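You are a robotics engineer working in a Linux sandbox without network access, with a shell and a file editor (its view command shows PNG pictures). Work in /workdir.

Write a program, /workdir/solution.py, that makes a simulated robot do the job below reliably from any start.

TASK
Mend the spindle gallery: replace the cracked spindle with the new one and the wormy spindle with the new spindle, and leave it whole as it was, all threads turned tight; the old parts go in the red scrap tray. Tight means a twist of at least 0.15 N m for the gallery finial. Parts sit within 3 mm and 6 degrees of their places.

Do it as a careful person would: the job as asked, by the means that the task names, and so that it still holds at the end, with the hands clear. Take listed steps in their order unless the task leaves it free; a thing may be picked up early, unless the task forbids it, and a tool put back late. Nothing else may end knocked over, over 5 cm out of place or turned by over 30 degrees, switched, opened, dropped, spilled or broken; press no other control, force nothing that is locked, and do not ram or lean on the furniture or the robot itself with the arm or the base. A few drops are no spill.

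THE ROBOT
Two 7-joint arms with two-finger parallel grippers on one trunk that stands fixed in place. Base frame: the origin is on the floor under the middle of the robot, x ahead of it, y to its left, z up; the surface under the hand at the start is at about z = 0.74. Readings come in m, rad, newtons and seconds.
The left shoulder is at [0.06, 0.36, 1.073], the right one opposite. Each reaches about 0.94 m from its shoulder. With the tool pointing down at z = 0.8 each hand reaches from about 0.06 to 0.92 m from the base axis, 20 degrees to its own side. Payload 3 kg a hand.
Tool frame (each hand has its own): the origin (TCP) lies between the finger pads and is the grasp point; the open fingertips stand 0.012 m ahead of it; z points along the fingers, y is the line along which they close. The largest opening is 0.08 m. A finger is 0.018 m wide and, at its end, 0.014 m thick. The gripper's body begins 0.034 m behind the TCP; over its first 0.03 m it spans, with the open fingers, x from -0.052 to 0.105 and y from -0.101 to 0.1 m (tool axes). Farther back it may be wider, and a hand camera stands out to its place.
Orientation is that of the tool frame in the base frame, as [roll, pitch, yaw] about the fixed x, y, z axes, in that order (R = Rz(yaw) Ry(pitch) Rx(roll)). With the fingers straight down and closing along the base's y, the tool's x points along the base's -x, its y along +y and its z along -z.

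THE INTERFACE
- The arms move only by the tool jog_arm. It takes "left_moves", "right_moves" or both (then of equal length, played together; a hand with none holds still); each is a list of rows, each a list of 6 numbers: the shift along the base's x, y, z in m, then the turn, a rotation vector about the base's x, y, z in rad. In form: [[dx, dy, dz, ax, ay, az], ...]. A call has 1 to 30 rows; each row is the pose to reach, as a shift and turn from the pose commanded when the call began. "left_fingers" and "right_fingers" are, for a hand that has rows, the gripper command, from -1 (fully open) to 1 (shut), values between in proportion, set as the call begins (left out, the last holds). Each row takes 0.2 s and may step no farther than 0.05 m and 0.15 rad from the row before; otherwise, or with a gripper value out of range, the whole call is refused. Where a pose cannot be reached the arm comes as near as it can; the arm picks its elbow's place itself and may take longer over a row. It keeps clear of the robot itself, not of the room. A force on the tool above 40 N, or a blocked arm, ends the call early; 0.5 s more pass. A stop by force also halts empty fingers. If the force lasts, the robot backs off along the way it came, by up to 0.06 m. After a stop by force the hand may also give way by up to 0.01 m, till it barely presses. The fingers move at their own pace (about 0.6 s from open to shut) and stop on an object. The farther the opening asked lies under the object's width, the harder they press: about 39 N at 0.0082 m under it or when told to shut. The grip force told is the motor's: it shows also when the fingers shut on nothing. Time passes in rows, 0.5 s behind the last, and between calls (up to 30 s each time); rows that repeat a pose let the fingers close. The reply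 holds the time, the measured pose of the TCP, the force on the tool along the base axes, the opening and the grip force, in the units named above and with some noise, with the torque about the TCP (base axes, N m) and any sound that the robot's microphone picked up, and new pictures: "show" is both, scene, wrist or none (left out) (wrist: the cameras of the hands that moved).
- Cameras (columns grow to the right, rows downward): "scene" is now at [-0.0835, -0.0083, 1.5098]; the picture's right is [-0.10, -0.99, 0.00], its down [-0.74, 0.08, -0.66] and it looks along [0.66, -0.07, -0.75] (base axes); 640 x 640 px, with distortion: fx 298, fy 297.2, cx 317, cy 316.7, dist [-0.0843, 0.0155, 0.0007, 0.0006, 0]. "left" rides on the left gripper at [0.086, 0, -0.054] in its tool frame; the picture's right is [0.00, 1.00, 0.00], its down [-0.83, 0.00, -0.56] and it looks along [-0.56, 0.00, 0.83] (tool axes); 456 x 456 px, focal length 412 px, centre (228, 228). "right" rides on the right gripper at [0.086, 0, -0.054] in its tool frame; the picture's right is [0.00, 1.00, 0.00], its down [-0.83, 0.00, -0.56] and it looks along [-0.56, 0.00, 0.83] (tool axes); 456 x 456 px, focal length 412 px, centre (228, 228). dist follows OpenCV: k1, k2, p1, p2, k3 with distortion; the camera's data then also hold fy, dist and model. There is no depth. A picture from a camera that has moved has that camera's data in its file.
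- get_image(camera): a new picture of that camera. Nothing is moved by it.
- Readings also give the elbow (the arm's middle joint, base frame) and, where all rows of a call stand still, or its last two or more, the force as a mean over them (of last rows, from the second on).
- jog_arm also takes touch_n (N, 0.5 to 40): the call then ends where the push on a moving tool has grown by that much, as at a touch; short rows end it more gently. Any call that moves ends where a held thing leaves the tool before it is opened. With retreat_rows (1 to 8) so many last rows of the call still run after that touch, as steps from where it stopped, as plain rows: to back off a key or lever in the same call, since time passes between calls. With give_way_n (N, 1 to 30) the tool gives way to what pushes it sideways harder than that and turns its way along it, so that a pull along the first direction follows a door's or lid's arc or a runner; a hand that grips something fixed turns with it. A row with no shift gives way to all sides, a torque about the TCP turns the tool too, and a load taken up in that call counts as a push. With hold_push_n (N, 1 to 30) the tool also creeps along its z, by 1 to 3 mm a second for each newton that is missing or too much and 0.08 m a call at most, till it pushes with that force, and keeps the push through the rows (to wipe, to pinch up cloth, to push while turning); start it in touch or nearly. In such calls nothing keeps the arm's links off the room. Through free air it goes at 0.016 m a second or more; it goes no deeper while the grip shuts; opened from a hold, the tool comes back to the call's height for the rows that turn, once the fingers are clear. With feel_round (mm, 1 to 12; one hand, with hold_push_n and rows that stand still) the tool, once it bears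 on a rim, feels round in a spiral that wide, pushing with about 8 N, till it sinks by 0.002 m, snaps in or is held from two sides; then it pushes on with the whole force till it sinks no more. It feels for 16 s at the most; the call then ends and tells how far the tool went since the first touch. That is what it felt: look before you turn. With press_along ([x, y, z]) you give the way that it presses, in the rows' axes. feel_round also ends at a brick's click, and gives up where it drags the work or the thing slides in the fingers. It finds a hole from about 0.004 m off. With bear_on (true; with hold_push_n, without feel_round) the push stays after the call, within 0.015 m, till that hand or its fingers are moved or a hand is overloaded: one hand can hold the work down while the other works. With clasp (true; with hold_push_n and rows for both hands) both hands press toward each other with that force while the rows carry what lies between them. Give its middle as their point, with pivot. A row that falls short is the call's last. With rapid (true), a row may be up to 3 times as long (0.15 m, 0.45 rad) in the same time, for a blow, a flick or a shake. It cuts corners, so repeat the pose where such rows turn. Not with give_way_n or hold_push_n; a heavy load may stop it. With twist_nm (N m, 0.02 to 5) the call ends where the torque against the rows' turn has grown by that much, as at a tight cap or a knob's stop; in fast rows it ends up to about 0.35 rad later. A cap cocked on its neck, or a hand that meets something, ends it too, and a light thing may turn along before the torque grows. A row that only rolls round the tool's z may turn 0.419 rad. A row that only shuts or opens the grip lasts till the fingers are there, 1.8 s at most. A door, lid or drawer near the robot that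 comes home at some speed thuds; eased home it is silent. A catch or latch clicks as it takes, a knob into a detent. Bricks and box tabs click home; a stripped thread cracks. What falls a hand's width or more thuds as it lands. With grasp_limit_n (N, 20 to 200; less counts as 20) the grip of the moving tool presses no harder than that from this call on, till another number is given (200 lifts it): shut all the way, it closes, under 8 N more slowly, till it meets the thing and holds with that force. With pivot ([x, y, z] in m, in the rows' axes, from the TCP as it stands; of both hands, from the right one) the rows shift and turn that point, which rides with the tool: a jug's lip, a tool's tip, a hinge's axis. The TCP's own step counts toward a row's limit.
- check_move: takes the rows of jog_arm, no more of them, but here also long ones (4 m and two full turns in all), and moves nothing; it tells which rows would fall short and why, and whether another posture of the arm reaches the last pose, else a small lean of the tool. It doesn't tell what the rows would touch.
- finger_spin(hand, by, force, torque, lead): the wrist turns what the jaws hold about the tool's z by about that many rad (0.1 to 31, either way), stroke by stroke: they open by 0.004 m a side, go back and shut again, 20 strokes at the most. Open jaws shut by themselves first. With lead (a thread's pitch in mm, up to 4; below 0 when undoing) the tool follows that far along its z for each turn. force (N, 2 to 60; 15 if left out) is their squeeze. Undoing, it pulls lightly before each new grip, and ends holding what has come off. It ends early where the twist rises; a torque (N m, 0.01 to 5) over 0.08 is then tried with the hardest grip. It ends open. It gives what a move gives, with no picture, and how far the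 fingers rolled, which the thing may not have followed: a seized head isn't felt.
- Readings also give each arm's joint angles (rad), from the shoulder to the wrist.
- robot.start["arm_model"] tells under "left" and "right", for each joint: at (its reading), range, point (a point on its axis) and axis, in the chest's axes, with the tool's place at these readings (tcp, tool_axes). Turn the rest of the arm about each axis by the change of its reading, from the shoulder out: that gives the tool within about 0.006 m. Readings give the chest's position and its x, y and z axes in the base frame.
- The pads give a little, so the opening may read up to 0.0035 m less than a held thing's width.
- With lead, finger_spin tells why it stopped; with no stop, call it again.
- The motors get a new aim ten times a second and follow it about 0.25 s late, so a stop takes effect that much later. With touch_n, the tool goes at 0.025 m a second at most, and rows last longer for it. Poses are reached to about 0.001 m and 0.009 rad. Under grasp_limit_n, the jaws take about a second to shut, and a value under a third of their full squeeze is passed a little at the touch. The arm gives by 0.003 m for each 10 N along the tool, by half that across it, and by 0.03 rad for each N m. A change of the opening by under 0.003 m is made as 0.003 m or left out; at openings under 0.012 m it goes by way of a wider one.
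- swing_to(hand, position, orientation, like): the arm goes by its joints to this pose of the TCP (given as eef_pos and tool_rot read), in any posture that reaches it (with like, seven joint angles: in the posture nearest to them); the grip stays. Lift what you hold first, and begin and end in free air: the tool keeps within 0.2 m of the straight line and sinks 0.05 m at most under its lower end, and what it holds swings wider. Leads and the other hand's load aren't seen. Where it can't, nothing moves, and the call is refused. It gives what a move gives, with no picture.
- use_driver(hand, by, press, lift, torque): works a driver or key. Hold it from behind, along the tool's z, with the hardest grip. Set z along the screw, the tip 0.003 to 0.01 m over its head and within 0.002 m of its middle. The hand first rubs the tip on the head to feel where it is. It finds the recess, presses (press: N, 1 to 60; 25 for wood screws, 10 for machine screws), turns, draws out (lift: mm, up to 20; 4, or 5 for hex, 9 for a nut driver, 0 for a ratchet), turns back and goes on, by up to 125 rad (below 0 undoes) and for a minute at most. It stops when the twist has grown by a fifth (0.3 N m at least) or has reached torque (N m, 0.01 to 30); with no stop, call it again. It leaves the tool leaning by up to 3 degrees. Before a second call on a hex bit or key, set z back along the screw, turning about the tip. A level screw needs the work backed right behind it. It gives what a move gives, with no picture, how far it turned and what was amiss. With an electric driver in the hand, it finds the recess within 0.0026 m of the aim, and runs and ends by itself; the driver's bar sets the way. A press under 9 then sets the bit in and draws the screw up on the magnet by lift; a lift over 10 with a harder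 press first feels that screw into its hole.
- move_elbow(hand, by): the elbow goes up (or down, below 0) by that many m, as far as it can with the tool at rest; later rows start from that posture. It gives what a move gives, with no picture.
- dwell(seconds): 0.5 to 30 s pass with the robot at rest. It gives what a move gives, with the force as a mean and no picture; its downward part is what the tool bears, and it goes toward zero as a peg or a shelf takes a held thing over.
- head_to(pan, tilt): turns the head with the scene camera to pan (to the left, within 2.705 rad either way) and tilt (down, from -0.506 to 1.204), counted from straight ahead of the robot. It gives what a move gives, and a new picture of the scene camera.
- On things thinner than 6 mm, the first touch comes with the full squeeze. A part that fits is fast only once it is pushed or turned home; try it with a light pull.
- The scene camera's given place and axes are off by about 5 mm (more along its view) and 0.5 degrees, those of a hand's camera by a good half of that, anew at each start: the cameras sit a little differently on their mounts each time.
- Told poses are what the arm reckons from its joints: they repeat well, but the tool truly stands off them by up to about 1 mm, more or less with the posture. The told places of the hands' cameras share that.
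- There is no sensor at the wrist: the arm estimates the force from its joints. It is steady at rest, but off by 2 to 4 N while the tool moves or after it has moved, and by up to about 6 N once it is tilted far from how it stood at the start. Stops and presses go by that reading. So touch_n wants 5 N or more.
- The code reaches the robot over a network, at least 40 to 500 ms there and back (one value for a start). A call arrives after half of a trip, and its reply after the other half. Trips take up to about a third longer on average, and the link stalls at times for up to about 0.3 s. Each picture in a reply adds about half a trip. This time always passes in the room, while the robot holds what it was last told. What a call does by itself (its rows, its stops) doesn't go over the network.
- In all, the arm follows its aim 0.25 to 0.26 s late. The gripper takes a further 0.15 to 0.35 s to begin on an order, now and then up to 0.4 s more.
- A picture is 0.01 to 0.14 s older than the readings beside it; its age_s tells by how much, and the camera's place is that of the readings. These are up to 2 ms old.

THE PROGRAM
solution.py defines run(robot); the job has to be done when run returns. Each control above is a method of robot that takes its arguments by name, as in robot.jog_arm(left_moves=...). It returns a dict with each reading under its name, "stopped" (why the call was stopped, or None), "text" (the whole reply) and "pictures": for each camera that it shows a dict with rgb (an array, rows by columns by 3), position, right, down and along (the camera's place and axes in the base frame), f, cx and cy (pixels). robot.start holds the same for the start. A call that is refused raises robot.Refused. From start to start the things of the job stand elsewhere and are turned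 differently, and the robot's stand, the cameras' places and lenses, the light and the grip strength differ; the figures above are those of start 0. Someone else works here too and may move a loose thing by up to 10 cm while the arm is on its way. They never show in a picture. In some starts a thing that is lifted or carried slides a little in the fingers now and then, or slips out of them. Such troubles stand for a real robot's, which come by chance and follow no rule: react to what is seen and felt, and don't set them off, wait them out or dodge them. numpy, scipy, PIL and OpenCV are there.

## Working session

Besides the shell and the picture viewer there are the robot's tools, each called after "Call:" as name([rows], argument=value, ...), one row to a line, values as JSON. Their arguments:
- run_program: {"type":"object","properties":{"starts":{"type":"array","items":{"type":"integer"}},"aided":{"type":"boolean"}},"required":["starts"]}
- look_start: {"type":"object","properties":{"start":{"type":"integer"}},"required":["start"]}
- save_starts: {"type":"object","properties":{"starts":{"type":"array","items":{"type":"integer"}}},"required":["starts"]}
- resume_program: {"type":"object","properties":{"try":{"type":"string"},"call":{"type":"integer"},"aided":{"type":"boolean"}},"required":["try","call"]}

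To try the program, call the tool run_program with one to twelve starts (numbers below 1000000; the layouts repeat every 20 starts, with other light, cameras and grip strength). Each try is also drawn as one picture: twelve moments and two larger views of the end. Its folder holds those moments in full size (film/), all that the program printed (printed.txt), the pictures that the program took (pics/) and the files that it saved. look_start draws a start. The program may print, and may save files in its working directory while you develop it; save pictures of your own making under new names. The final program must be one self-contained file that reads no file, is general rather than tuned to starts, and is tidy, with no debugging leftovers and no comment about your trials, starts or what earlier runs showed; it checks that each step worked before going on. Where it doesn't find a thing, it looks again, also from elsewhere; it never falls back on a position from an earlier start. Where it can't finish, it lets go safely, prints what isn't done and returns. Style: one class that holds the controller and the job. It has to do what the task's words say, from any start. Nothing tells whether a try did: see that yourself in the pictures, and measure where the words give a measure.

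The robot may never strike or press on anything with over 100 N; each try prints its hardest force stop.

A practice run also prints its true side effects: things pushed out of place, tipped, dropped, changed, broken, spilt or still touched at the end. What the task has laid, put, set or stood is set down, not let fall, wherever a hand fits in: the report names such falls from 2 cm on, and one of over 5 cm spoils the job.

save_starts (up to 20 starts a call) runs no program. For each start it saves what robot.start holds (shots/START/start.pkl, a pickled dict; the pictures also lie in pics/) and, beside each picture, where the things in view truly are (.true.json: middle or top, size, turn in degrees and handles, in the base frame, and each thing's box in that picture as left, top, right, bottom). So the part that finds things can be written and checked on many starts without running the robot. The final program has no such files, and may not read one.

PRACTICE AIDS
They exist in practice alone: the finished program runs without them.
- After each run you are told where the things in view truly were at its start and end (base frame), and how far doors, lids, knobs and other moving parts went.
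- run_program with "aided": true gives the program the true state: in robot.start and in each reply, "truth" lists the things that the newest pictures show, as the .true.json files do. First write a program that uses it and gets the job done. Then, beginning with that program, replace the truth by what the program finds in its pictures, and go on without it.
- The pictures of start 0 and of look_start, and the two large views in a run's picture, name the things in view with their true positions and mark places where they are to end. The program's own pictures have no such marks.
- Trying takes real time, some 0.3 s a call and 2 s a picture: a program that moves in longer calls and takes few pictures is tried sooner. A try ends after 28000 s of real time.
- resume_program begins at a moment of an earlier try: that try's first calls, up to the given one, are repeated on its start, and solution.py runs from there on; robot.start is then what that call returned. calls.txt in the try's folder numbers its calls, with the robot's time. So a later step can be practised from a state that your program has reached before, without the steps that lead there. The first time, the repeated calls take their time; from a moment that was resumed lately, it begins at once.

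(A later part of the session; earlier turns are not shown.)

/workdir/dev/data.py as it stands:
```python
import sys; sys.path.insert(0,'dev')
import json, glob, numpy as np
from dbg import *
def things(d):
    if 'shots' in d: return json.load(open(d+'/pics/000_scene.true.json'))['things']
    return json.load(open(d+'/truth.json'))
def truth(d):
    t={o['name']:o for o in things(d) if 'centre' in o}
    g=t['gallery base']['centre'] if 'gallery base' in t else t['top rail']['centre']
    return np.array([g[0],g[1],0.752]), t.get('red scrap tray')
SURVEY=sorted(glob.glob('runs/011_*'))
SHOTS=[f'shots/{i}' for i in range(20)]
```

```bash
mkdir -p /workdir/src && cd /workdir && cat > src/a_vision.py <<'EOF'
"""Mends the spindle gallery: swaps its cracked and its wormy spindle for the new ones.

One hand unscrews the finial and holds the top rail aside while the other changes the spindles.
Things are found by their colour and outline, and measured by fitting their shapes to the edges
in the pictures. Shapes are given in mm; everything else is in m and rad.
"""
import itertools
import re
from types import SimpleNamespace as NS

import cv2
import numpy as np
from scipy.ndimage import gaussian_filter1d
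from scipy.spatial.transform import Rotation

MM = 0.001
X, Y, UP = np.eye(3)


# ---------------------------------------------------------------- poses

def turn(vector):
    return Rotation.from_rotvec(vector).as_matrix()


def pose(p=(0, 0, 0), R=None):
    T = np.eye(4)
    T[:3, 3] = p
    if R is not None:
        T[:3, :3] = R
    return T


def nudge(T, d):
    """T shifted by d[:3] and turned by d[3:], both in its own axes."""
    return T @ pose(d[:3], turn(d[3:]))


def place(T, points):
    return np.asarray(points, float) @ T[:3, :3].T + T[:3, 3]


def inverse(T):
    return pose(-T[:3, :3].T @ T[:3, 3], T[:3, :3].T)


def raised(T, height):
    return pose(UP * height) @ T


def apart(A, B):
    return float(np.linalg.norm(A[:3, 3] - B[:3, 3]))


def heading(T):
    return float(np.arctan2(T[1, 0], T[0, 0]))


def tilt(T):
    return float(np.arccos(np.clip(T[2, 2], -1, 1)))


def unit(v):
    return v / np.maximum(np.linalg.norm(v, axis=-1, keepdims=True), 1e-12)


def lattice(span, step, axes=(X, Y)):
    """Shifts on a square grid that reaches span along each of the axes, both ways."""
    line = np.arange(-round(span / step), round(span / step) + 1) * step
    return np.array(list(itertools.product(line, repeat=len(axes)))) @ np.array(axes)


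def turned(T, angles, axis=UP):
    """Copies of pose T, turned on the spot by each of the angles."""
    return [pose(T[:3, 3], turn(axis * angle) @ T[:3, :3]) for angle in angles]


# ---------------------------------------------------------------- shapes

def box(size, z, at=(0, 0)):
    low = np.array([at[0] - size[0] / 2, at[1] - size[1] / 2, z[0]]) * MM
    high = np.array([at[0] + size[0] / 2, at[1] + size[1] / 2, z[1]]) * MM
    return NS(kind='box', low=low, high=high)


def lathe(profile, at=(0, 0), lift=0):
    """A turned solid; the profile lists (height, radius) from the bottom up."""
    z, r = np.array(profile, float).T * MM
    z, at = z + lift * MM, np.array(at) * MM
    return NS(kind='lathe', z=z, r=r, at=at, low=np.r_[at - r.max(), z[0]], high=np.r_[at + r.max(), z[-1]])


def bore(radius, z, at=(0, 0)):
    return NS(kind='bore', r=radius * MM, z=z * MM, at=np.array(at) * MM)


def thing(tint, shapes, trim=(), screens=()):
    """shapes have the tint; trim has edges to go by but another colour; screens only hide edges."""
    return NS(tint=tint, shapes=[*shapes, *trim], tinted=len(shapes),
              solids=[s for s in (*shapes, *trim, *screens) if s.kind != 'bore'])


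def hidden(solids, points, eye, skin=0.15 * MM):
    """Which points have one of the solids between them and the eye."""
    way = eye - points
    way[np.abs(way) < 1e-9] = 1e-9
    out = np.zeros(len(points), bool)
    for s in solids:
        a, b = (s.low + skin - points) / way, (s.high - skin - points) / way
        enter = np.maximum(np.minimum(a, b).max(1), 0)
        leave = np.minimum(np.maximum(a, b).min(1), 1)
        hit = np.flatnonzero((enter < leave) & ~out)
        if s.kind == 'lathe' and len(hit):
            t = np.linspace(enter[hit], leave[hit], 40, axis=1)
            q = points[hit, None] + t[..., None] * way[hit, None]
            radius = np.linalg.norm(q[..., :2] - s.at, axis=2)
            hit = hit[(radius < np.interp(q[..., 2], s.z, s.r) - skin).any(1)]
        out[hit] = True
    return out


def ring(at, radius, z, gap):
    angle = np.linspace(0, 2 * np.pi, int(np.clip(2 * np.pi * radius / gap, 12, 64)), endpoint=False)
    out = np.c_[np.cos(angle), np.sin(angle), 0 * angle]
    return np.r_[at, z] + radius * out, np.cross(UP, out), out


def outline(s, eye, gap):
    """Yields (points, tangents, outward directions, is-silhouette) for the edges of a shape."""
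    if s.kind == 'bore':
        points, tangents, out = ring(s.at, s.r, s.z, gap / 2)
        if eye[2] > s.z:
            yield points, tangents, -out, np.ones(len(points), bool)
    elif s.kind == 'box':
        axes = np.eye(3)
        for k, i, j in ((0, 1, 2), (1, 2, 0), (2, 0, 1)):
            count = max(2, int((s.high[k] - s.low[k]) / gap / 2))
            along = np.linspace(s.low[k], s.high[k], count + 2)[1:-1]
            for (si, ci), (sj, cj) in itertools.product(((-1, s.low[i]), (1, s.high[i])),
                                                        ((-1, s.low[j]), (1, s.high[j]))):
                faces = int(si * (eye[i] - ci) > 0) + int(sj * (eye[j] - cj) > 0)
                if faces:
                    yield (np.outer(along, axes[k]) + ci * axes[i] + cj * axes[j], np.tile(axes[k], (count, 1)),
                           np.tile(si * axes[i] + sj * axes[j], (count, 1)), np.full(count, faces == 1))
    else:
        z, r = np.r_[s.z[0], s.z, s.z[-1]], np.r_[0, s.r, 0]
        slope = unit(np.c_[np.diff(r), np.diff(z)])
        e = eye[:2] - s.at
        far, bearing = np.linalg.norm(e) + 1e-9, np.arctan2(e[1], e[0])
        for i, (dr, dz) in enumerate(slope):
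            if i:
                points, tangents, out = ring(s.at, r[i], z[i], gap)
                normals = [b * out - a * UP for a, b in slope[i - 1:i + 1]]
                faces = sum(((n * (eye - points)).sum(1) > 0).astype(int) for n in normals)
                bend = slope[i - 1, 0] * dz - slope[i - 1, 1] * dr
                keep = ((faces == 1) & (bend > 0)) | ((faces == 2) & (bend > 0.6))
                yield points[keep], tangents[keep], (normals[0] + normals[1])[keep], faces[keep] == 1
            cosine = (r[i] + (eye[2] - z[i]) * dr / dz) / far if dz > 0.1 else 1.0
            count = round((z[i + 1] - z[i]) / gap)
            if abs(cosine) < 1 and count:
                share = (np.arange(count) + 0.5) / count
                for angle in (bearing + np.arccos(cosine), bearing - np.arccos(cosine)):
                    out = np.array([np.cos(angle), np.sin(angle), 0])
                    step = (r[i + 1] - r[i]) * out + (z[i + 1] - z[i]) * UP
                    yield (np.r_[s.at, z[i]] + r[i] * out + np.outer(share, step), np.tile(unit(step), (count, 1)),
                           np.tile(dz * out - dr * UP, (count, 1)), np.ones(count, bool))


# ---------------------------------------------------------------- the things of the job

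SPINDLE_PROFILE = [(-11.2, 2.75), (-9.3, 4.5), (0, 4.5), (0, 9.45), (7.8, 9.45), (10.4, 6.1), (15.2, 8.1),
                   (19.8, 6.1), (32.1, 10.45), (41.6, 10.5), (65.8, 5.85), (71.2, 8.15), (76, 6), (79.3, 9.5),
                   (87.6, 9.5), (87.6, 4.05), (96.2, 4.05), (98.5, 2.1)]
FINIAL_PROFILE = [(0, 13.1), (10.3, 13.1), (13.2, 7.5), (17.5, 9.3), (25, 7.1), (30, 0.2)]
POST_PROFILE = [(44, 11), (48.6, 7.85), (62.2, 12.2), (84, 7.85), (90.6, 11)]

# Places in the gallery's own axes: x across it, away from the robot, y along it, z up from its underside.
SLOTS = (-102, -52, 52, 102)
POSTS = (-152, 0, 152)
TABLE_Z, SLOT_Z, RAIL_Z, FINIAL_Z = -12, 22, 117, 124
STAND_HOLES, STAND_Z = (-30, 30), 24

BOARD = [box((90, 389), (TABLE_Z, 0))] + [box((14, 33), (0, 16.5), (x, y)) for x in (-30, 30) for y in (-168, 168)]
FRAME = [box((44, 340), (0, SLOT_Z))] + [
    part for y in POSTS
    for part in (box((25.2, 25.2), (22, 44), (0, y)), lathe(POST_PROFILE, (0, y)), box((25, 25), (90.6, 109.8), (0, y)))]
STUD = lathe([(109.8, 2.9), (129, 2.9), (130, 2)])
PINS = [lathe([(109.8, 4), (120, 4), (122.5, 2.2)], (0, y)) for y in POSTS if y]


def rail_shapes(z):
    return [box((34, 340), (z - 7, z + 7))], [bore(5, z + 7, (0, y)) for y in SLOTS + POSTS if y]


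def gallery(slots=SLOTS, rail=True, finial=True):
    """The gallery with spindles in these slots, and with or without its rail and finial."""
    spindles = [lathe(SPINDLE_PROFILE, (0, y), SLOT_Z) for y in slots]
    holes = [bore(4.9, SLOT_Z, (0, y)) for y in SLOTS if y not in slots]
    if not rail:
        return thing('teal', FRAME, [STUD, *PINS, *holes, *spindles], BOARD)
    bar, rail_holes = rail_shapes(RAIL_Z)
    top = lathe(FINIAL_PROFILE, lift=FINIAL_Z) if finial else STUD
    return thing('teal', FRAME + bar, [top, *rail_holes], BOARD + spindles)


def stand(holes=STAND_HOLES):
    """The stand with spindles in these holes."""
    return thing('wood', [box((50, 120), (0, STAND_Z))] + [lathe(SPINDLE_PROFILE, (0, y), STAND_Z) for y in holes],
                 [bore(4.9, STAND_Z, (0, y)) for y in STAND_HOLES if y not in holes])


SPINDLE = thing('wood', [lathe(SPINDLE_PROFILE)])
FINIAL = thing('gold', [lathe(FINIAL_PROFILE)])
RAIL = thing('teal', *rail_shapes(0))
TRAY = thing('red', [box((135, 190), (0, 35))])
TRAY_FLOOR = 4
TRAY_WALLS = [box((135, 190), (0, TRAY_FLOOR))] + [
    wall for k in (-1, 1) for wall in (box((3, 190), (0, 35), (66 * k, 0)), box((135, 3), (0, 35), (0, 93.5 * k)))]


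# ---------------------------------------------------------------- pictures

def ramp(value, low, high):
    return np.clip((value - low) / (high - low), 0, 1)


def make_view(picture, mount=np.zeros(6), covers=()):
    """A picture with its camera's pose and its colour maps; covers are (solids, pose) that block the sight."""
    told = pose(picture['position'], Rotation.from_matrix(
        np.c_[picture['right'], picture['down'], picture['along']]).as_matrix())
    rgb = cv2.GaussianBlur(np.asarray(picture['rgb'], np.float32), (0, 0), 0.6)
    level = np.log(cv2.GaussianBlur(rgb, (0, 0), 0.7) + 8)
    hue = level[..., :2] - level[..., 1:]
    hue -= np.median(np.vstack([hue[np.abs(hue).max(2) < 0.15], np.zeros((1, 2), np.float32)]), 0)
    reddish, yellowish = hue[..., 0], hue[..., 1]
    red, gold = ramp(reddish - yellowish, 0.2, 0.5), ramp(yellowish, 0.4, 0.6) * ramp(reddish, -0.2, 0.0)
    tints = dict(teal=ramp(-reddish, 0.1, 0.4), red=red, gold=gold,
                 wood=ramp(yellowish, 0.07, 0.18) * ramp(reddish, -0.15, 0.0) * (1 - red) * (1 - gold),
                 plain=1 - ramp(np.abs(hue).max(2), 0.1, 0.2))
    return NS(rgb=rgb, tints=tints, told=told, eye=nudge(told, mount), covers=list(covers),
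              focal=np.array([picture['f'], picture.get('fy', picture['f'])]),
              centre=np.array([picture['cx'], picture['cy']]), dist=picture.get('dist'))


def project(view, points, eye=None):
    q = place(inverse(view.eye if eye is None else eye), points)
    depth = np.maximum(q[..., 2], 1e-4)
    x, y = np.clip(q[..., 0] / depth, -2, 2), np.clip(q[..., 1] / depth, -2, 2)
    if view.dist is not None:
        k1, k2, p1, p2, k3 = view.dist
        r2 = x * x + y * y
        gain = 1 + r2 * (k1 + r2 * (k2 + r2 * k3))
        x, y = (x * gain + 2 * p1 * x * y + p2 * (r2 + 2 * x * x), y * gain + 2 * p2 * x * y + p1 * (r2 + 2 * y * y))
    return np.stack([x, y], -1) * view.focal + view.centre


def in_frame(view, pixels, margin=0):
    rows, columns = view.rgb.shape[:2]
    u, v = pixels[..., 0], pixels[..., 1]
    return (u >= margin) & (v >= margin) & (u <= columns - 1 - margin) & (v <= rows - 1 - margin)


def sample(image, pixels):
    flat = np.asarray(pixels, np.float32).reshape(-1, 2)
    padded = np.zeros((len(flat) // 1000 + 1, 1000, 2), np.float32)
    padded.reshape(-1, 2)[:len(flat)] = flat
    values = cv2.remap(image, padded, None, cv2.INTER_LINEAR, borderMode=cv2.BORDER_REPLICATE)
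    return values.reshape(-1, *image.shape[2:])[:len(flat)].reshape(*pixels.shape[:-1], *image.shape[2:])


def in_sight(view, points):
    out = in_frame(view, project(view, points), 3)
    for solids, T in view.covers:
        back = inverse(T)
        out &= ~hidden(solids, place(back, points), place(back, view.eye[:3, 3]))
    return out


def pixel_size(view, T):
    return max(apart(view.eye, T), 0.1) / view.focal[0]


def trace(view, what, T, spacing=3.0):
    """The visible edge points of a thing at pose T, with their pixels and outward normals there."""
    eye = place(inverse(T), view.eye[:3, 3])
    parts = [(*edge, np.full(len(edge[0]), i < what.tinted)) for i, s in enumerate(what.shapes)
             for edge in outline(s, eye, spacing * pixel_size(view, T))]
    points, tangents, outward, silhouette, tinted = (np.concatenate(c) for c in zip(*parts))
    keep = np.flatnonzero(in_sight(view, place(T, points)))
    keep = keep[~hidden(what.solids, points[keep], eye)]
    points = points[keep]
    pixels = project(view, place(T, points))
    along = unit(project(view, place(T, points + 1e-4 * tangents[keep])) - pixels)
    normals = np.c_[along[:, 1], -along[:, 0]]
    out = project(view, place(T, points + 1e-4 * outward[keep])) - pixels
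    normals *= np.where((normals * out).sum(1) < 0, -1, 1)[:, None]
    return NS(points=points, pixels=pixels, normals=normals, silhouette=silhouette[keep], tinted=tinted[keep])


def contrast(view, what, T, shifts, inset):
    """For each shift of pose T: how far the thing's tint lies just inside its outline and not just outside."""
    marks = trace(view, what, T, 5.0)
    rim = np.flatnonzero(marks.silhouette & marks.tinted)
    if len(rim) < 8:
        return np.zeros(len(shifts))
    rim = rim[np.linspace(0, len(rim) - 1, min(len(rim), 70)).astype(int)]
    pixels = project(view, place(T, marks.points[rim]) + shifts[:, None])
    out = max(1.5, inset / pixel_size(view, T)) * marks.normals[rim]
    tint = view.tints[what.tint]
    return ((sample(tint, pixels - out) - sample(tint, pixels + out)) * in_frame(view, pixels)).mean(1)


def search(view, what, poses, shifts, inset, count=1):
    """The best few of all poses with all shifts, by contrast, no two at the same place and turned alike."""
    scores = np.array([contrast(view, what, T, shifts, inset) for T in poses])
    found = []
    for _ in range(count):
        i, j = np.unravel_index(scores.argmax(), scores.shape)
        found.append(pose(shifts[j]) @ poses[i])
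        alike = [np.trace(T[:3, :3].T @ poses[i][:3, :3]) > 2.5 for T in poses]
        scores[np.ix_(alike, np.linalg.norm(shifts - shifts[j], axis=1) < 4 * inset)] = -1
    return found


def find_edges(view, marks, reach):
    """For each mark, how far along its normal the clearest edge within reach lies, and how sure that is."""
    steps = np.arange(-reach - 2, reach + 2.01, 0.5)
    along = marks.normals[:, ::-1] * [-1, 1]
    lines = marks.pixels[:, None] + steps[None, :, None] * marks.normals[:, None]
    colours = sum(sample(view.rgb, lines + k * along[:, None]) for k in (-1, 0, 1)) / 3
    slope = np.linalg.norm(gaussian_filter1d(colours, 1.4, axis=1, order=1, mode='nearest'), axis=2) * 2
    clarity = slope / (np.linalg.norm(colours, axis=2).mean(1, keepdims=True) + 40)
    peak = (slope >= np.roll(slope, 1, 1)) & (slope > np.roll(slope, -1, 1)) & (np.abs(steps) <= reach)
    merit = peak * clarity / (clarity + 0.04) * np.exp(-0.5 * (steps / reach) ** 2)
    best = np.clip(merit.argmax(1), 1, len(steps) - 2)
    rows = np.arange(len(best))
    a, b, c = (slope[rows, best + k] for k in (-1, 0, 1))
    offset = steps[best] + 0.5 * np.clip((a - c) / np.minimum(2 * (a - 2 * b + c), -1e-6), -0.5, 0.5)
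    return offset, peak[rows, best] * ramp(clarity[rows, best], 0.008, 0.038)


def fit(views, what, T, spread, reach=6, mount=None):
    """Refines pose T so that the thing's edges lie on those in the pictures, up to reach pixels away.

    spread is how far the pose may be off, along and about its own axes. With a mount, the camera's
    offset from its told place is refined too. support is the share of the outline that was found.
    """
    spread, x = np.maximum(spread, 1e-6), np.zeros(6)
    if mount is not None:
        spread, x = np.r_[spread, [3 * MM] * 3, [0.006] * 3], np.r_[x, mount]
    for reach in np.geomspace(reach, 2, 4 + int(reach / 2)).round():
        found = []
        for view in views:
            if mount is not None:
                view.eye = nudge(view.told, x[6:])
            marks = trace(view, what, nudge(T, x[:6]))
            if marks.silhouette.sum() >= 6:
                offset, sure = find_edges(view, marks, reach)
                found.append((view, marks, marks.pixels + offset[:, None] * marks.normals, sure))
        if not found:
            return NS(T=T, support=0.0, contrast=0.0, mount=mount)

        def misses(x):
            at = nudge(T, x[:6])
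            return np.concatenate([
                ((project(v, place(at, m.points), None if mount is None else nudge(v.told, x[6:])) - seen)
                 * m.normals).sum(1) for v, m, seen, _ in found])

        sure, miss = np.concatenate([f[3] for f in found]), misses(x)
        J = np.stack([(misses(x + 1e-5 * e) - miss) / 1e-5 for e in np.eye(len(x))], 1) * spread
        step = np.zeros(len(x))
        for scale in np.geomspace(reach / 2, max(0.6, reach / 6), 6):
            weight = sure / (1 + ((miss + J @ step) / scale) ** 2) ** 2 / 4
            step = -np.linalg.solve(J.T @ (J * weight[:, None]) + np.eye(len(x)), J.T @ (weight * miss) + x / spread)
        x = x + step * spread
    good = (np.abs(miss + J @ step) < 1.0) & (sure > 0.3)
    T = nudge(T, x[:6])
    return NS(T=T, support=float(good[np.concatenate([f[1].silhouette for f in found])].mean()), mount=x[6:],
              contrast=float(np.mean([contrast(f[0], what, T, np.zeros((1, 3)), 1.5 * MM) for f in found])))


def locate(view, what, guess, span, angles=(0,), spread=(5 * MM, 5 * MM, 0, 0, 0, 0.05)):
    """The best fit of a thing that stands level within span of the guess, turned by one of the angles."""
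    step = np.clip(span / 30, 3 * MM, 8 * MM)
    pitch = abs(angles[1] - angles[0]) if len(angles) > 1 else 0.0
    fits = []
    for T in search(view, what, turned(guess, angles), lattice(span, step), 4 * MM, count=3):
        finer = turned(T, np.unique(np.linspace(-0.6, 0.6, 7) * pitch))
        T, = search(view, what, finer, lattice(1.5 * step, step / 4), 2 * MM)
        fits.append(fit([view], what, T, spread, reach=np.clip(3 * MM / pixel_size(view, T), 2, 6)))
    return max(fits, key=lambda f: f.support * f.contrast)
EOF
cat > dev/dbg.py <<'EOF'
import json, glob, cv2, numpy as np
def load_pic(path):
    path = path[:-4] if path.endswith('.png') else path
    d = json.load(open(path + '.json'))
    d['rgb'] = cv2.imread(path + '.png')[..., ::-1].copy()
    return d
def overlay(V, view, items, scale=2, gain=None, rot=True, reach=2):
    im = view.rgb.copy()
    if gain is None: gain = min(2.5, 200 / np.percentile(im, 90))
    im = cv2.resize(np.clip(im * gain, 0, 255).astype('uint8')[..., ::-1].copy(), None, fx=scale, fy=scale, interpolation=cv2.INTER_CUBIC)
    for what, T in items:
        m = V.trace(view, what, T)
        if not len(m.points): continue
        off, sure = V.find_edges(view, m, reach)
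        for p, o, s in zip(m.pixels, off, sure):
            col = (255, 0, 255) if (abs(o) < 1 and s > 0.3) else (0, 0, 255) if s > 0.3 else (255, 80, 0)
            cv2.circle(im, tuple(np.round(((p + 0.5) * scale - 0.5) * 16).astype(int)), 12, col, -1, cv2.LINE_AA, 4)
    return cv2.rotate(im, cv2.ROTATE_180) if rot else im
def grid(ims, out, cols=2):
    ims = list(ims)
    while len(ims) % cols: ims.append(np.zeros_like(ims[0]))
    cv2.imwrite(out, np.vstack([np.hstack(ims[i:i + cols]) for i in range(0, len(ims), cols)]))
EOF
cat > dev/t6.py <<'EOF'
exec(open('dev/data.py').read())
sys.path.insert(0,'src')
import a_vision as V, time
from a_vision import *
np.set_printoptions(precision=1, suppress=True, linewidth=200)
for d in SURVEY+SHOTS:
    G,tr=truth(d)
    v=make_view(load_pic(sorted(glob.glob(d+'/pics/*scene.png'))[-1]))
    t0=time.time()
    g=locate(v,gallery(),pose([0.65,0,0.752]),0.45,np.linspace(-1.2,1.2,15))
    t1=time.time()
    s=locate(v,stand(),pose([g.T[0,3],g.T[1,3],0.74]),0.4,np.arange(-6,6)*np.pi/12)
    t=locate(v,TRAY,pose([g.T[0,3],g.T[1,3],0.74]),0.45,np.arange(-6,6)*np.pi/12)
    o=lambda f,p,yaw: '%s %5.1f s%.2f c%.2f'%((f.T[:2,3]-p[:2])*1e3,(np.degrees(heading(f.T))-yaw+90)%180-90,f.support,f.contrast)
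    print(d[-8:], '%.1f %.1f'%(t1-t0,time.time()-t1), 'G',o(g,G,0),' | S',o(s,G+[-.155,.16,0],0),' | T',o(t,np.array(tr['centre']),tr['yaw']+90))
EOF
python3 dev/t6.py
```

```text
_start22 1.5 1.3 G [20.5 13.1]   0.6 s0.81 c0.57  | S [20.2 13.1]   5.6 s0.83 c0.46  | T [20.8 11.4]   1.2 s0.97 c0.95
_start24 1.5 1.3 G [-8.5 -2.8]   0.6 s0.85 c0.57  | S [-10.5  -2.2]   0.1 s0.76 c0.50  | T [-8.7 -2.9]  -0.1 s1.00 c0.96
_start25 1.6 1.3 G [ 1.8 13.9]  -0.1 s0.83 c0.66  | S [ 3.7 12.9]   8.1 s0.77 c0.49  | T [ 4.  14.1]  -0.7 s0.91 c0.97
_start28 1.7 1.6 G [ 6.4 -2.7]  -0.3 s0.87 c0.55  | S [ 7.4 -2. ]   0.1 s0.80 c0.55  | T [ 7.1 -0.1]   0.2 s0.58 c0.98
_start29 1.8 1.5 G [4.2 0.2]  -0.3 s0.82 c0.63  | S [3.4 1.9]  -0.1 s0.81 c0.49  | T [3.6 1. ]  -1.2 s0.85 c0.98
_start32 1.8 1.4 G [ 4.3 11. ]   0.7 s0.84 c0.62  | S [ 0.3 10.1]  -8.1 s0.69 c0.47  | T [5.2 8.9]   1.8 s0.78 c0.94
_start34 1.8 1.5 G [11.2 -0.4]  -0.5 s0.85 c0.66  | S [11.1 -1.4]  -1.4 s0.83 c0.53  | T [10.1  2.7]  -0.5 s0.45 c0.78
_start35 1.7 1.5 G [ 3.1 11.2]  -0.2 s0.80 c0.55  | S [4.8 9.6]   2.3 s0.88 c0.49  | T [ 7.8 16.6]  -0.1 s0.58 c0.81
_start36 1.7 1.5 G [10.1 -2.1]  -0.4 s0.80 c0.62  | S [ 7.8 -0.8]   2.2 s0.84 c0.50  | T [ 8.7 -2. ]  -0.1 s0.88 c0.98
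_start38 1.8 1.6 G [11.8 -9.8]  -0.8 s0.66 c0.50  | S [167. -89.] -32.8 s0.55 c0.39  | T [  3.5 -11.5]  -0.5 s0.93 c0.93
shots/0 1.8 1.5 G [17.8 -5.1]  -0.6 s0.78 c0.60  | S [17. -2.]  -0.2 s0.83 c0.47  | T [14.8 -4.8]  -0.9 s1.00 c0.97
shots/1 1.9 1.5 G [10.4 -4.1]   0.3 s0.76 c0.60  | S [ 7.3 -2.7]   2.2 s0.78 c0.50  | T [10.  -5.2]   0.8 s0.74 c0.97
shots/2 1.8 1.6 G [ 6.1 17.2]  -0.7 s0.71 c0.51  | S [ 5.9 16.9]  -0.4 s0.68 c0.46  | T [ 7.5 15.7]   0.8 s0.79 c0.95
shots/3 1.9 1.6 G [5.5 9.5]   0.6 s0.82 c0.58  | S [2.2 8.9]  -4.1 s0.80 c0.48  | T [3.  7.6]   0.1 s0.68 c0.93
shots/4 1.8 1.6 G [-0.2 -6.9]  -0.2 s0.89 c0.56  | S [ 1.1 -7.1]  -0.3 s0.81 c0.52  | T [ 2.8 -6.7]  -0.7 s0.55 c0.91
shots/5 1.7 1.5 G [ -8.3 -11.7]  -0.4 s0.77 c0.52  | S [ -2.4 -12.6]   7.6 s0.72 c0.48  | T [ -2.2 -10.8]  -0.7 s0.66 c0.86
shots/6 1.7 1.7 G [-12.7   8.5]  -0.1 s0.80 c0.53  | S [55.3 -3.4] -65.9 s0.60 c0.47  | T [-7.9 13.1]  -1.0 s0.50 c0.84
shots/7 1.8 1.5 G [-7.2  3.8]   1.0 s0.83 c0.61  | S [7.  4.9]  29.8 s0.64 c0.44  | T [-1.5  2. ]   1.2 s0.50 c0.95
shots/8 1.8 1.4 G [ 3.9 -2.9]   0.2 s0.85 c0.57  | S [ 2.9 -2.3]   2.5 s0.89 c0.50  | T [ 6.9 -3. ]   0.2 s0.68 c0.95
shots/9 1.7 1.5 G [-7.3 11.8]  -1.6 s0.76 c0.58  | S [-2.5 11.6]   2.5 s0.84 c0.51  | T [-6.7 14.3]  -2.5 s0.62 c0.88
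shots/10 1.8 1.6 G [-7.1 -4.8]  -0.3 s0.85 c0.59  | S [-4.7 -5.8]  -1.9 s0.81 c0.55  | T [-1.8 -4.5]  -0.1 s0.45 c0.84
shots/11 1.9 1.5 G [ 11.4 -14.7]   0.5 s0.84 c0.58  | S [  9.2 -12.5]   1.6 s0.73 c0.49  | T [  8.8 -15.9]  -1.1 s0.85 c0.93
shots/12 1.6 1.3 G [-1.8 -2.4]   0.4 s0.85 c0.62  | S [-2.9 -3. ]   0.2 s0.84 c0.51  | T [-2.3 -2.6]  -1.9 s0.60 c0.83
shots/13 1.4 1.2 G [12.6  4.8]   0.3 s0.86 c0.55  | S [10.4  3.5]   5.0 s0.81 c0.51  | T [14.5  4.1]   1.6 s0.68 c0.95
shots/14 1.6 1.4 G [ 7.9 -7.4]  -0.4 s0.80 c0.61  | S [ 6.2 -4.4]  -4.5 s0.82 c0.47  | T [ 3.6 -6.3]  -1.1 s0.97 c0.97
shots/15 1.8 1.6 G [ 4.2 -8.5]   1.0 s0.82 c0.56  | S [ 1.6 -8.7]   0.4 s0.71 c0.51  | T [  7.3 -11.6]   0.1 s0.52 c0.95
shots/16 1.7 1.5 G [-3.1 -3.7]   0.5 s0.89 c0.60  | S [ 7.5 -4.7]  20.6 s0.66 c0.46  | T [ 1.2 -5.1]  -0.6 s0.58 c0.87
shots/17 1.8 1.5 G [-4.7 -2.7]   0.1 s0.90 c0.64  | S [-5.1 -2.3]  -1.3 s0.79 c0.49  | T [-2.7 -2.8]   0.2 s0.77 c0.97
shots/18 1.7 1.4 G [-16.7   2.2]  -0.3 s0.77 c0.58  | S [-14.2  -0.3]  -2.2 s0.64 c0.33  | T [-12.    9.4]   0.1 s0.50 c0.71
shots/19 1.7 1.5 G [5.5 4.7]   0.1 s0.85 c0.59  | S [7.1 3.2]  -1.7 s0.85 c0.56  | T [7.8 3. ]  -0.7 s0.42 c0.84
```

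```bash
cd /workdir && cat >> src/a_vision.py <<'EOF'


def blemishes(view, T):
    """Of the side of a spindle that faces the camera: the share that is dark, and the longest dark mark."""
    eye = place(inverse(T), view.eye[:3, 3])
    z, angle = np.meshgrid(np.arange(22, 64, 0.5) * MM, np.arctan2(eye[1], eye[0]) + np.linspace(-0.9, 0.9, 33),
                           indexing='ij')
    radius = np.interp(z, SPINDLE.shapes[0].z, SPINDLE.shapes[0].r)
    points = np.stack([radius * np.cos(angle), radius * np.sin(angle), z], -1)
    skin = sample(view.rgb, project(view, place(T, points))).sum(2)
    dark = skin < 0.62 * cv2.morphologyEx(skin, cv2.MORPH_CLOSE, np.ones((15, 15), np.uint8))
    stats = cv2.connectedComponentsWithStats(dark.astype(np.uint8))[2]
    return NS(share=float(dark.mean()), length=stats[1:, cv2.CC_STAT_HEIGHT].max(initial=0) * 0.5 * MM)
EOF
cat > dev/t7.py <<'EOF'
exec(open('dev/data.py').read())
sys.path.insert(0,'src')
import a_vision as V, time
from a_vision import *
np.set_printoptions(precision=1, suppress=True, linewidth=220)
CAMERA = pose([0.086, 0, -0.054], np.array([[0, 1, 0], [-0.8276, 0, -0.5613], [-0.5613, 0, 0.8276]]).T)
def fingers(w): return [s for k in (-1,1) for s in (box((20,16),(-12,13),(0,k*(w/2+7))), box((24,26),(-34,-8),(0,k*(w/2+13))))]
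def L(f,w=80,mount=np.zeros(6)):
    v=make_view(load_pic(f),mount); v.covers=[(fingers(w),v.told@inverse(CAMERA))]; return v
o=lambda f,p,yaw=0: '%s %5.1f s%.2f c%.2f'%((f.T[:3,3]-p)*1e3,(np.degrees(heading(f.T))-yaw+90)%180-90,f.support,f.contrast)
if __name__=='__main__':
  rng=np.random.default_rng(0)
  for d in SURVEY:
    G,tr=truth(d)
    for h in ('left','right'):
        fs=sorted(glob.glob(d+'/pics/*%s.png'%h))[1:]
        vs=[L(f) for f in fs[:5]]
        t0=time.time()
        g=locate(vs[0],gallery(),pose(G+[*rng.uniform(-.02,.02,2),0]),0.05,np.linspace(-.1,.1,3))
        c=fit(vs,gallery(),g.T,[.003,.003,.003,.002,.002,.01],reach=12,mount=np.zeros(6))
        print(d[-7:],h[0],'%.1f'%(time.time()-t0),o(g,G),'|',o(c,G),c.mount*1e3, end=' ')
        print(' '.join('%.2f/%2.0f'%(b.share,b.length*1e3) for b in [blemishes(vs[3 if y>0 else 4],c.T@pose([0,y*MM,22*MM])) for y in SLOTS]))
        if h=='left':
            s=locate(L(fs[5],80,c.mount),stand(),pose(G+[-.155,.16,-.012]+[*rng.uniform(-.05,.05,2),0]),0.12,np.arange(-6,6)*np.pi/12)
            t=locate(L(fs[11],32,c.mount),TRAY,pose(np.array(tr['centre'])*[1,1,0]+[*rng.uniform(-.05,.05,2),0.74]),0.12,np.arange(-6,6)*np.pi/12)
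            t2=locate(L(fs[12],32,c.mount),TRAY,t.T,0.02,[-.1,0,.1])
            print('     stand',o(s,G+[-.155,.16,-.012]),'tray',o(t,np.array(tr['centre'])-[0,0,.017],tr['yaw']+90),'low',o(t2,np.array(tr['centre'])-[0,0,.017],tr['yaw']+90))
        else:
            f=locate(L(fs[5],80,c.mount),FINIAL,pose(G+[0.004,-.005,.124]),0.03)
            s=locate(L(fs[6],80,c.mount),stand(),pose(G+[-.155,.16,-.012]+[*rng.uniform(-.05,.05,2),0]),0.12,np.arange(-6,6)*np.pi/12)
            print('     finial',o(f,G+[0,0,.124]),'stand',o(s,G+[-.155,.16,-.012]))
EOF
python3 dev/t7.py
```

```text
start22 l 1.4 [-1.2  0.3  0. ]  -0.2 s0.87 c0.57 | [-0.7 -0.6  0.8]   0.0 s0.91 c0.64 [-0.9 -1.3  1.5 -5.1 -0.2 -2.1] 0.00/ 0 0.08/ 6 0.00/ 0 0.15/42
     stand [-0.7 -0.1  0. ]   0.1 s0.95 c0.52 tray [-2.2 -1.2 -0. ]   0.1 s0.95 c0.95 low [-4.1 -0.8  0. ]   0.3 s0.80 c0.96
start22 r 1.2 [0.3 0.  0. ]   0.0 s0.72 c0.50 | [0.9 0.9 0.4]  -0.1 s0.93 c0.66 [-0.9  0.2  4.3 -1.3  4.8  2.3] 0.00/ 0 0.09/ 7 0.00/ 0 0.17/42
     finial [1.6 0.5 0. ]  -0.0 s0.77 c0.51 stand [ 1.6  1.3 -0. ]  -0.1 s0.82 c0.43
start24 l 1.3 [-1.6 -0.7 -0. ]  -0.2 s0.78 c0.53 | [ 2.3 -1.1 -0.5]   0.1 s0.86 c0.59 [-0.7  0.5  0.1 -3.4  1.8 -4.8] 0.00/ 0 0.07/ 5 0.00/ 0 0.15/42
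     stand [ 2.  -1.3  0. ]   0.2 s0.97 c0.55 tray [ 1.2  1.1 -0. ]   0.1 s0.53 c0.98 low [-0.4 14.6 -0. ]  -0.2 s0.54 c1.00
start24 r 1.3 [-1.4 -3.3 -0. ]   0.3 s0.64 c0.45 | [-0.2 -1.6  2.4]  -0.6 s0.88 c0.62 [ 0.9  1.7 -6.4 -1.3  1.3 10.3] 0.00/ 0 0.08/ 5 0.00/ 0 0.18/42
     finial [ 0.7 -0.5  0. ]  -0.0 s0.58 c0.60 stand [ 1.8 -0.9  0. ]  -0.5 s0.76 c0.30
start25 l 1.4 [-2.5 -0.1 -0. ]  -0.1 s0.93 c0.65 | [-0.2 -0.6  0.6]  -0.0 s0.86 c0.60 [ 0.2  2.   1.  -0.5 -0.9 -4.2] 0.00/ 0 0.08/ 6 0.00/ 0 0.16/42
     stand [-0.1  0.5  0. ]   0.6 s0.91 c0.58 tray [-0.5  1.6 -0. ]   0.3 s0.53 c0.99 low [-0.9  4.5 -0. ]   0.3 s0.50 c0.63
start25 r 1.2 [4.  2.8 0. ]  -0.2 s0.77 c0.56 | [ 1.4 -1.1  0.9]  -0.1 s0.80 c0.60 [-1.3  1.5  0.2  5.4 -0.8 -1.9] 0.00/ 0 0.08/ 6 0.00/ 0 0.15/42
     finial [ 3.1 -0.4  0. ]  -0.0 s0.79 c0.58 stand [ 1.3 -0.5  0. ]   0.1 s0.81 c0.38
start28 l 1.4 [ 0.3 -0.7  0. ]   0.2 s0.75 c0.53 | [0.6 0.5 0.8]   0.1 s0.88 c0.63 [1.4 1.3 3.1 1.  0.8 1.5] 0.00/ 0 0.07/ 5 0.00/ 0 0.15/42
     stand [0.9 0.6 0. ]   0.3 s0.93 c0.56 tray [ 0.3  0.2 -0. ]   0.5 s0.97 c0.97 low [ 1.  -4.2 -0. ]   0.5 s1.00 c0.99
start28 r 1.3 [-6.8 -0.  -0. ]  -0.5 s0.54 c0.36 | [-1.  -0.6  0.2]  -0.2 s0.84 c0.59 [-0.2  2.7 -3.5 -3.5 -1.8 -1.3] 0.00/ 0 0.06/ 5 0.00/ 0 0.13/42
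     finial [ 0.2 -0.5  0. ]  -0.0 s0.87 c0.48 stand [-0.5 -0.3 -0. ]  -0.2 s0.82 c0.37
start29 l 1.3 [-0.3  1.1 -0. ]  -0.1 s0.57 c0.38 | [0.7 0.3 0.4]   0.0 s0.88 c0.64 [-0.7  0.5 -6.1 -0.8 -0.3 -2.6] 0.00/ 0 0.06/ 5 0.00/ 0 0.14/42
     stand [1.3 0.3 0. ]   0.1 s0.88 c0.58 tray [-0.1  0.2 -0. ]  -0.0 s0.91 c0.99 low [-0.3  0.3 -0. ]  -0.2 s0.77 c0.99
start29 r 1.3 [2.7 0.1 0. ]  -0.5 s0.75 c0.57 | [-1.4  0.1  0.5]   0.0 s0.90 c0.65 [-0.6 -3.3  0.  -2.3  0.6 -5.4] 0.00/ 0 0.08/ 6 0.00/ 0 0.15/42
     finial [-0.4  0.5  0. ]  -0.0 s0.74 c0.60 stand [-1.2  0.5 -0. ]   0.1 s0.85 c0.41
start32 l 1.3 [-0.5 -2.2 -0. ]   0.5 s0.87 c0.54 | [ 0.5 -0.1 -0.8]   0.1 s0.88 c0.61 [ 3.8 -1.   1.1 -2.9 -4.1  5.4] 0.00/ 0 0.08/ 5 0.00/ 0 0.15/42
     stand [-0.5  0.5 -0. ]  -0.0 s0.83 c0.60 tray [ 0.3  0.5 -0. ]  -0.5 s0.81 c0.98 low [ 1.7 -1.8 -0. ]  -0.4 s0.62 c0.95
start32 r 1.3 [-3.8  1.2 -0. ]   0.6 s0.62 c0.38 | [-1.3 -0.1  0.8]   0.2 s0.82 c0.54 [-0.1  0.3 -1.7 -4.6 -2.5  3.8] 0.00/ 0 0.04/ 5 0.00/ 0 0.11/36
     finial [-0.1  0.8  0. ]  -0.0 s0.60 c0.58 stand [-1.6 -0.2  0. ]   0.2 s0.82 c0.40
start34 l 1.4 [ 0.4  2.9 -0. ]  -0.3 s0.79 c0.53 | [-0.2  1.2 -0.6]   0.0 s0.92 c0.64 [ 1.3  0.  -3.   2.  -7.7 -4.6] 0.00/ 0 0.09/ 6 0.00/ 0 0.17/42
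     stand [-0.6  1.6 -0. ]  -0.0 s0.96 c0.56 tray [-0.1  2.  -0. ]  -0.3 s0.94 c1.00 low [-1.1 -0.2 -0. ]  -0.2 s0.51 c0.87
start34 r 1.4 [-5.2  1.8 -0. ]  -0.3 s0.85 c0.57 | [-0.5 -0.4 -0.6]   0.1 s0.89 c0.60 [ 0.2  3.7  1.8  1.7 -5.1 -6.5] 0.00/ 0 0.08/ 6 0.00/ 0 0.16/42
     finial [-0.   0.5  0. ]  -0.0 s0.76 c0.59 stand [-1.1 -0.2 -0. ]   0.2 s0.85 c0.36
start35 l 1.4 [ 1.8 -1.4  0. ]   0.2 s0.91 c0.62 | [ 1.  -0.2  0.9]   0.1 s0.92 c0.65 [-1.3 -0.9 -0.8 -1.9  5.9  0.1] 0.00/ 0 0.08/ 5 0.00/ 0 0.15/42
     stand [ 1.8 -0.3  0. ]   0.4 s0.94 c0.50 tray [ 1.1  0.  -0. ]  -0.0 s0.95 c0.96 low [ 1.4 -0.7  0. ]  -0.1 s0.96 c1.00
start35 r 1.3 [-4.4 -1.  -0. ]   0.3 s0.71 c0.50 | [-1.8  0.3  0.4]  -0.0 s0.87 c0.63 [ 1.8  0.7 -2.3 -3.3 -1.1  2.9] 0.00/ 0 0.05/ 5 0.00/ 0 0.12/42
     finial [-1.   0.3  0. ]  -0.0 s0.76 c0.62 stand [-1.5  0.6  0. ]   0.4 s0.80 c0.33
start36 l 1.4 [ 1.2 -4.3 -0. ]   0.3 s0.63 c0.46 | [-0.5 -0.9  0.2]  -0.0 s0.87 c0.62 [ 2.4 -3.1 -6.9 -4.5  3.5  0.2] 0.00/ 0 0.06/ 5 0.00/ 0 0.14/42
     stand [-0.3 -1.2  0. ]  -0.0 s0.84 c0.57 tray [-0.1 -0.6 -0. ]  -0.1 s0.97 c1.00 low [-0.1 -1.4 -0. ]   0.1 s0.86 c1.00
start36 r 1.5 [ 1.5  1.8 -0. ]   0.3 s0.65 c0.47 | [0.8 1.6 0.2]  -0.1 s0.85 c0.61 [ 0.4 -1.  -4.8 -1.4  0.2  2.7] 0.00/ 0 0.05/ 6 0.00/ 0 0.13/42
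     finial [ 1.4  2.4 -0. ]  -0.0 s0.75 c0.65 stand [-0.1  1.  -0. ]  -0.0 s0.74 c0.39
start38 l 1.5 [ 2.2 -5.   0. ]   0.4 s0.62 c0.51 | [-0.6 -0.6  1.2]   0.1 s0.91 c0.65 [ 3.2 -0.8  3.2  0.5  5.5  2.1] 0.00/ 0 0.10/ 6 0.00/ 0 0.16/42
     stand [ 0.7 -0.7  0. ]   0.1 s0.90 c0.54 tray [-0.7  0.  -0. ]   0.5 s0.97 c1.00 low [-0.3 -4.4  0. ]   0.4 s0.98 c1.00
start38 r 1.5 [-2.7  0.8 -0. ]   0.2 s0.58 c0.43 | [1.  1.2 0.9]   0.2 s0.83 c0.61 [-1.9  2.5 -3.1 -1.3  5.2 -0.4] 0.00/ 0 0.04/ 5 0.00/ 0 0.09/30
     finial [2.  0.7 0. ]  -0.0 s0.68 c0.55 stand [1.2 1.9 0. ]   0.2 s0.83 c0.37
```

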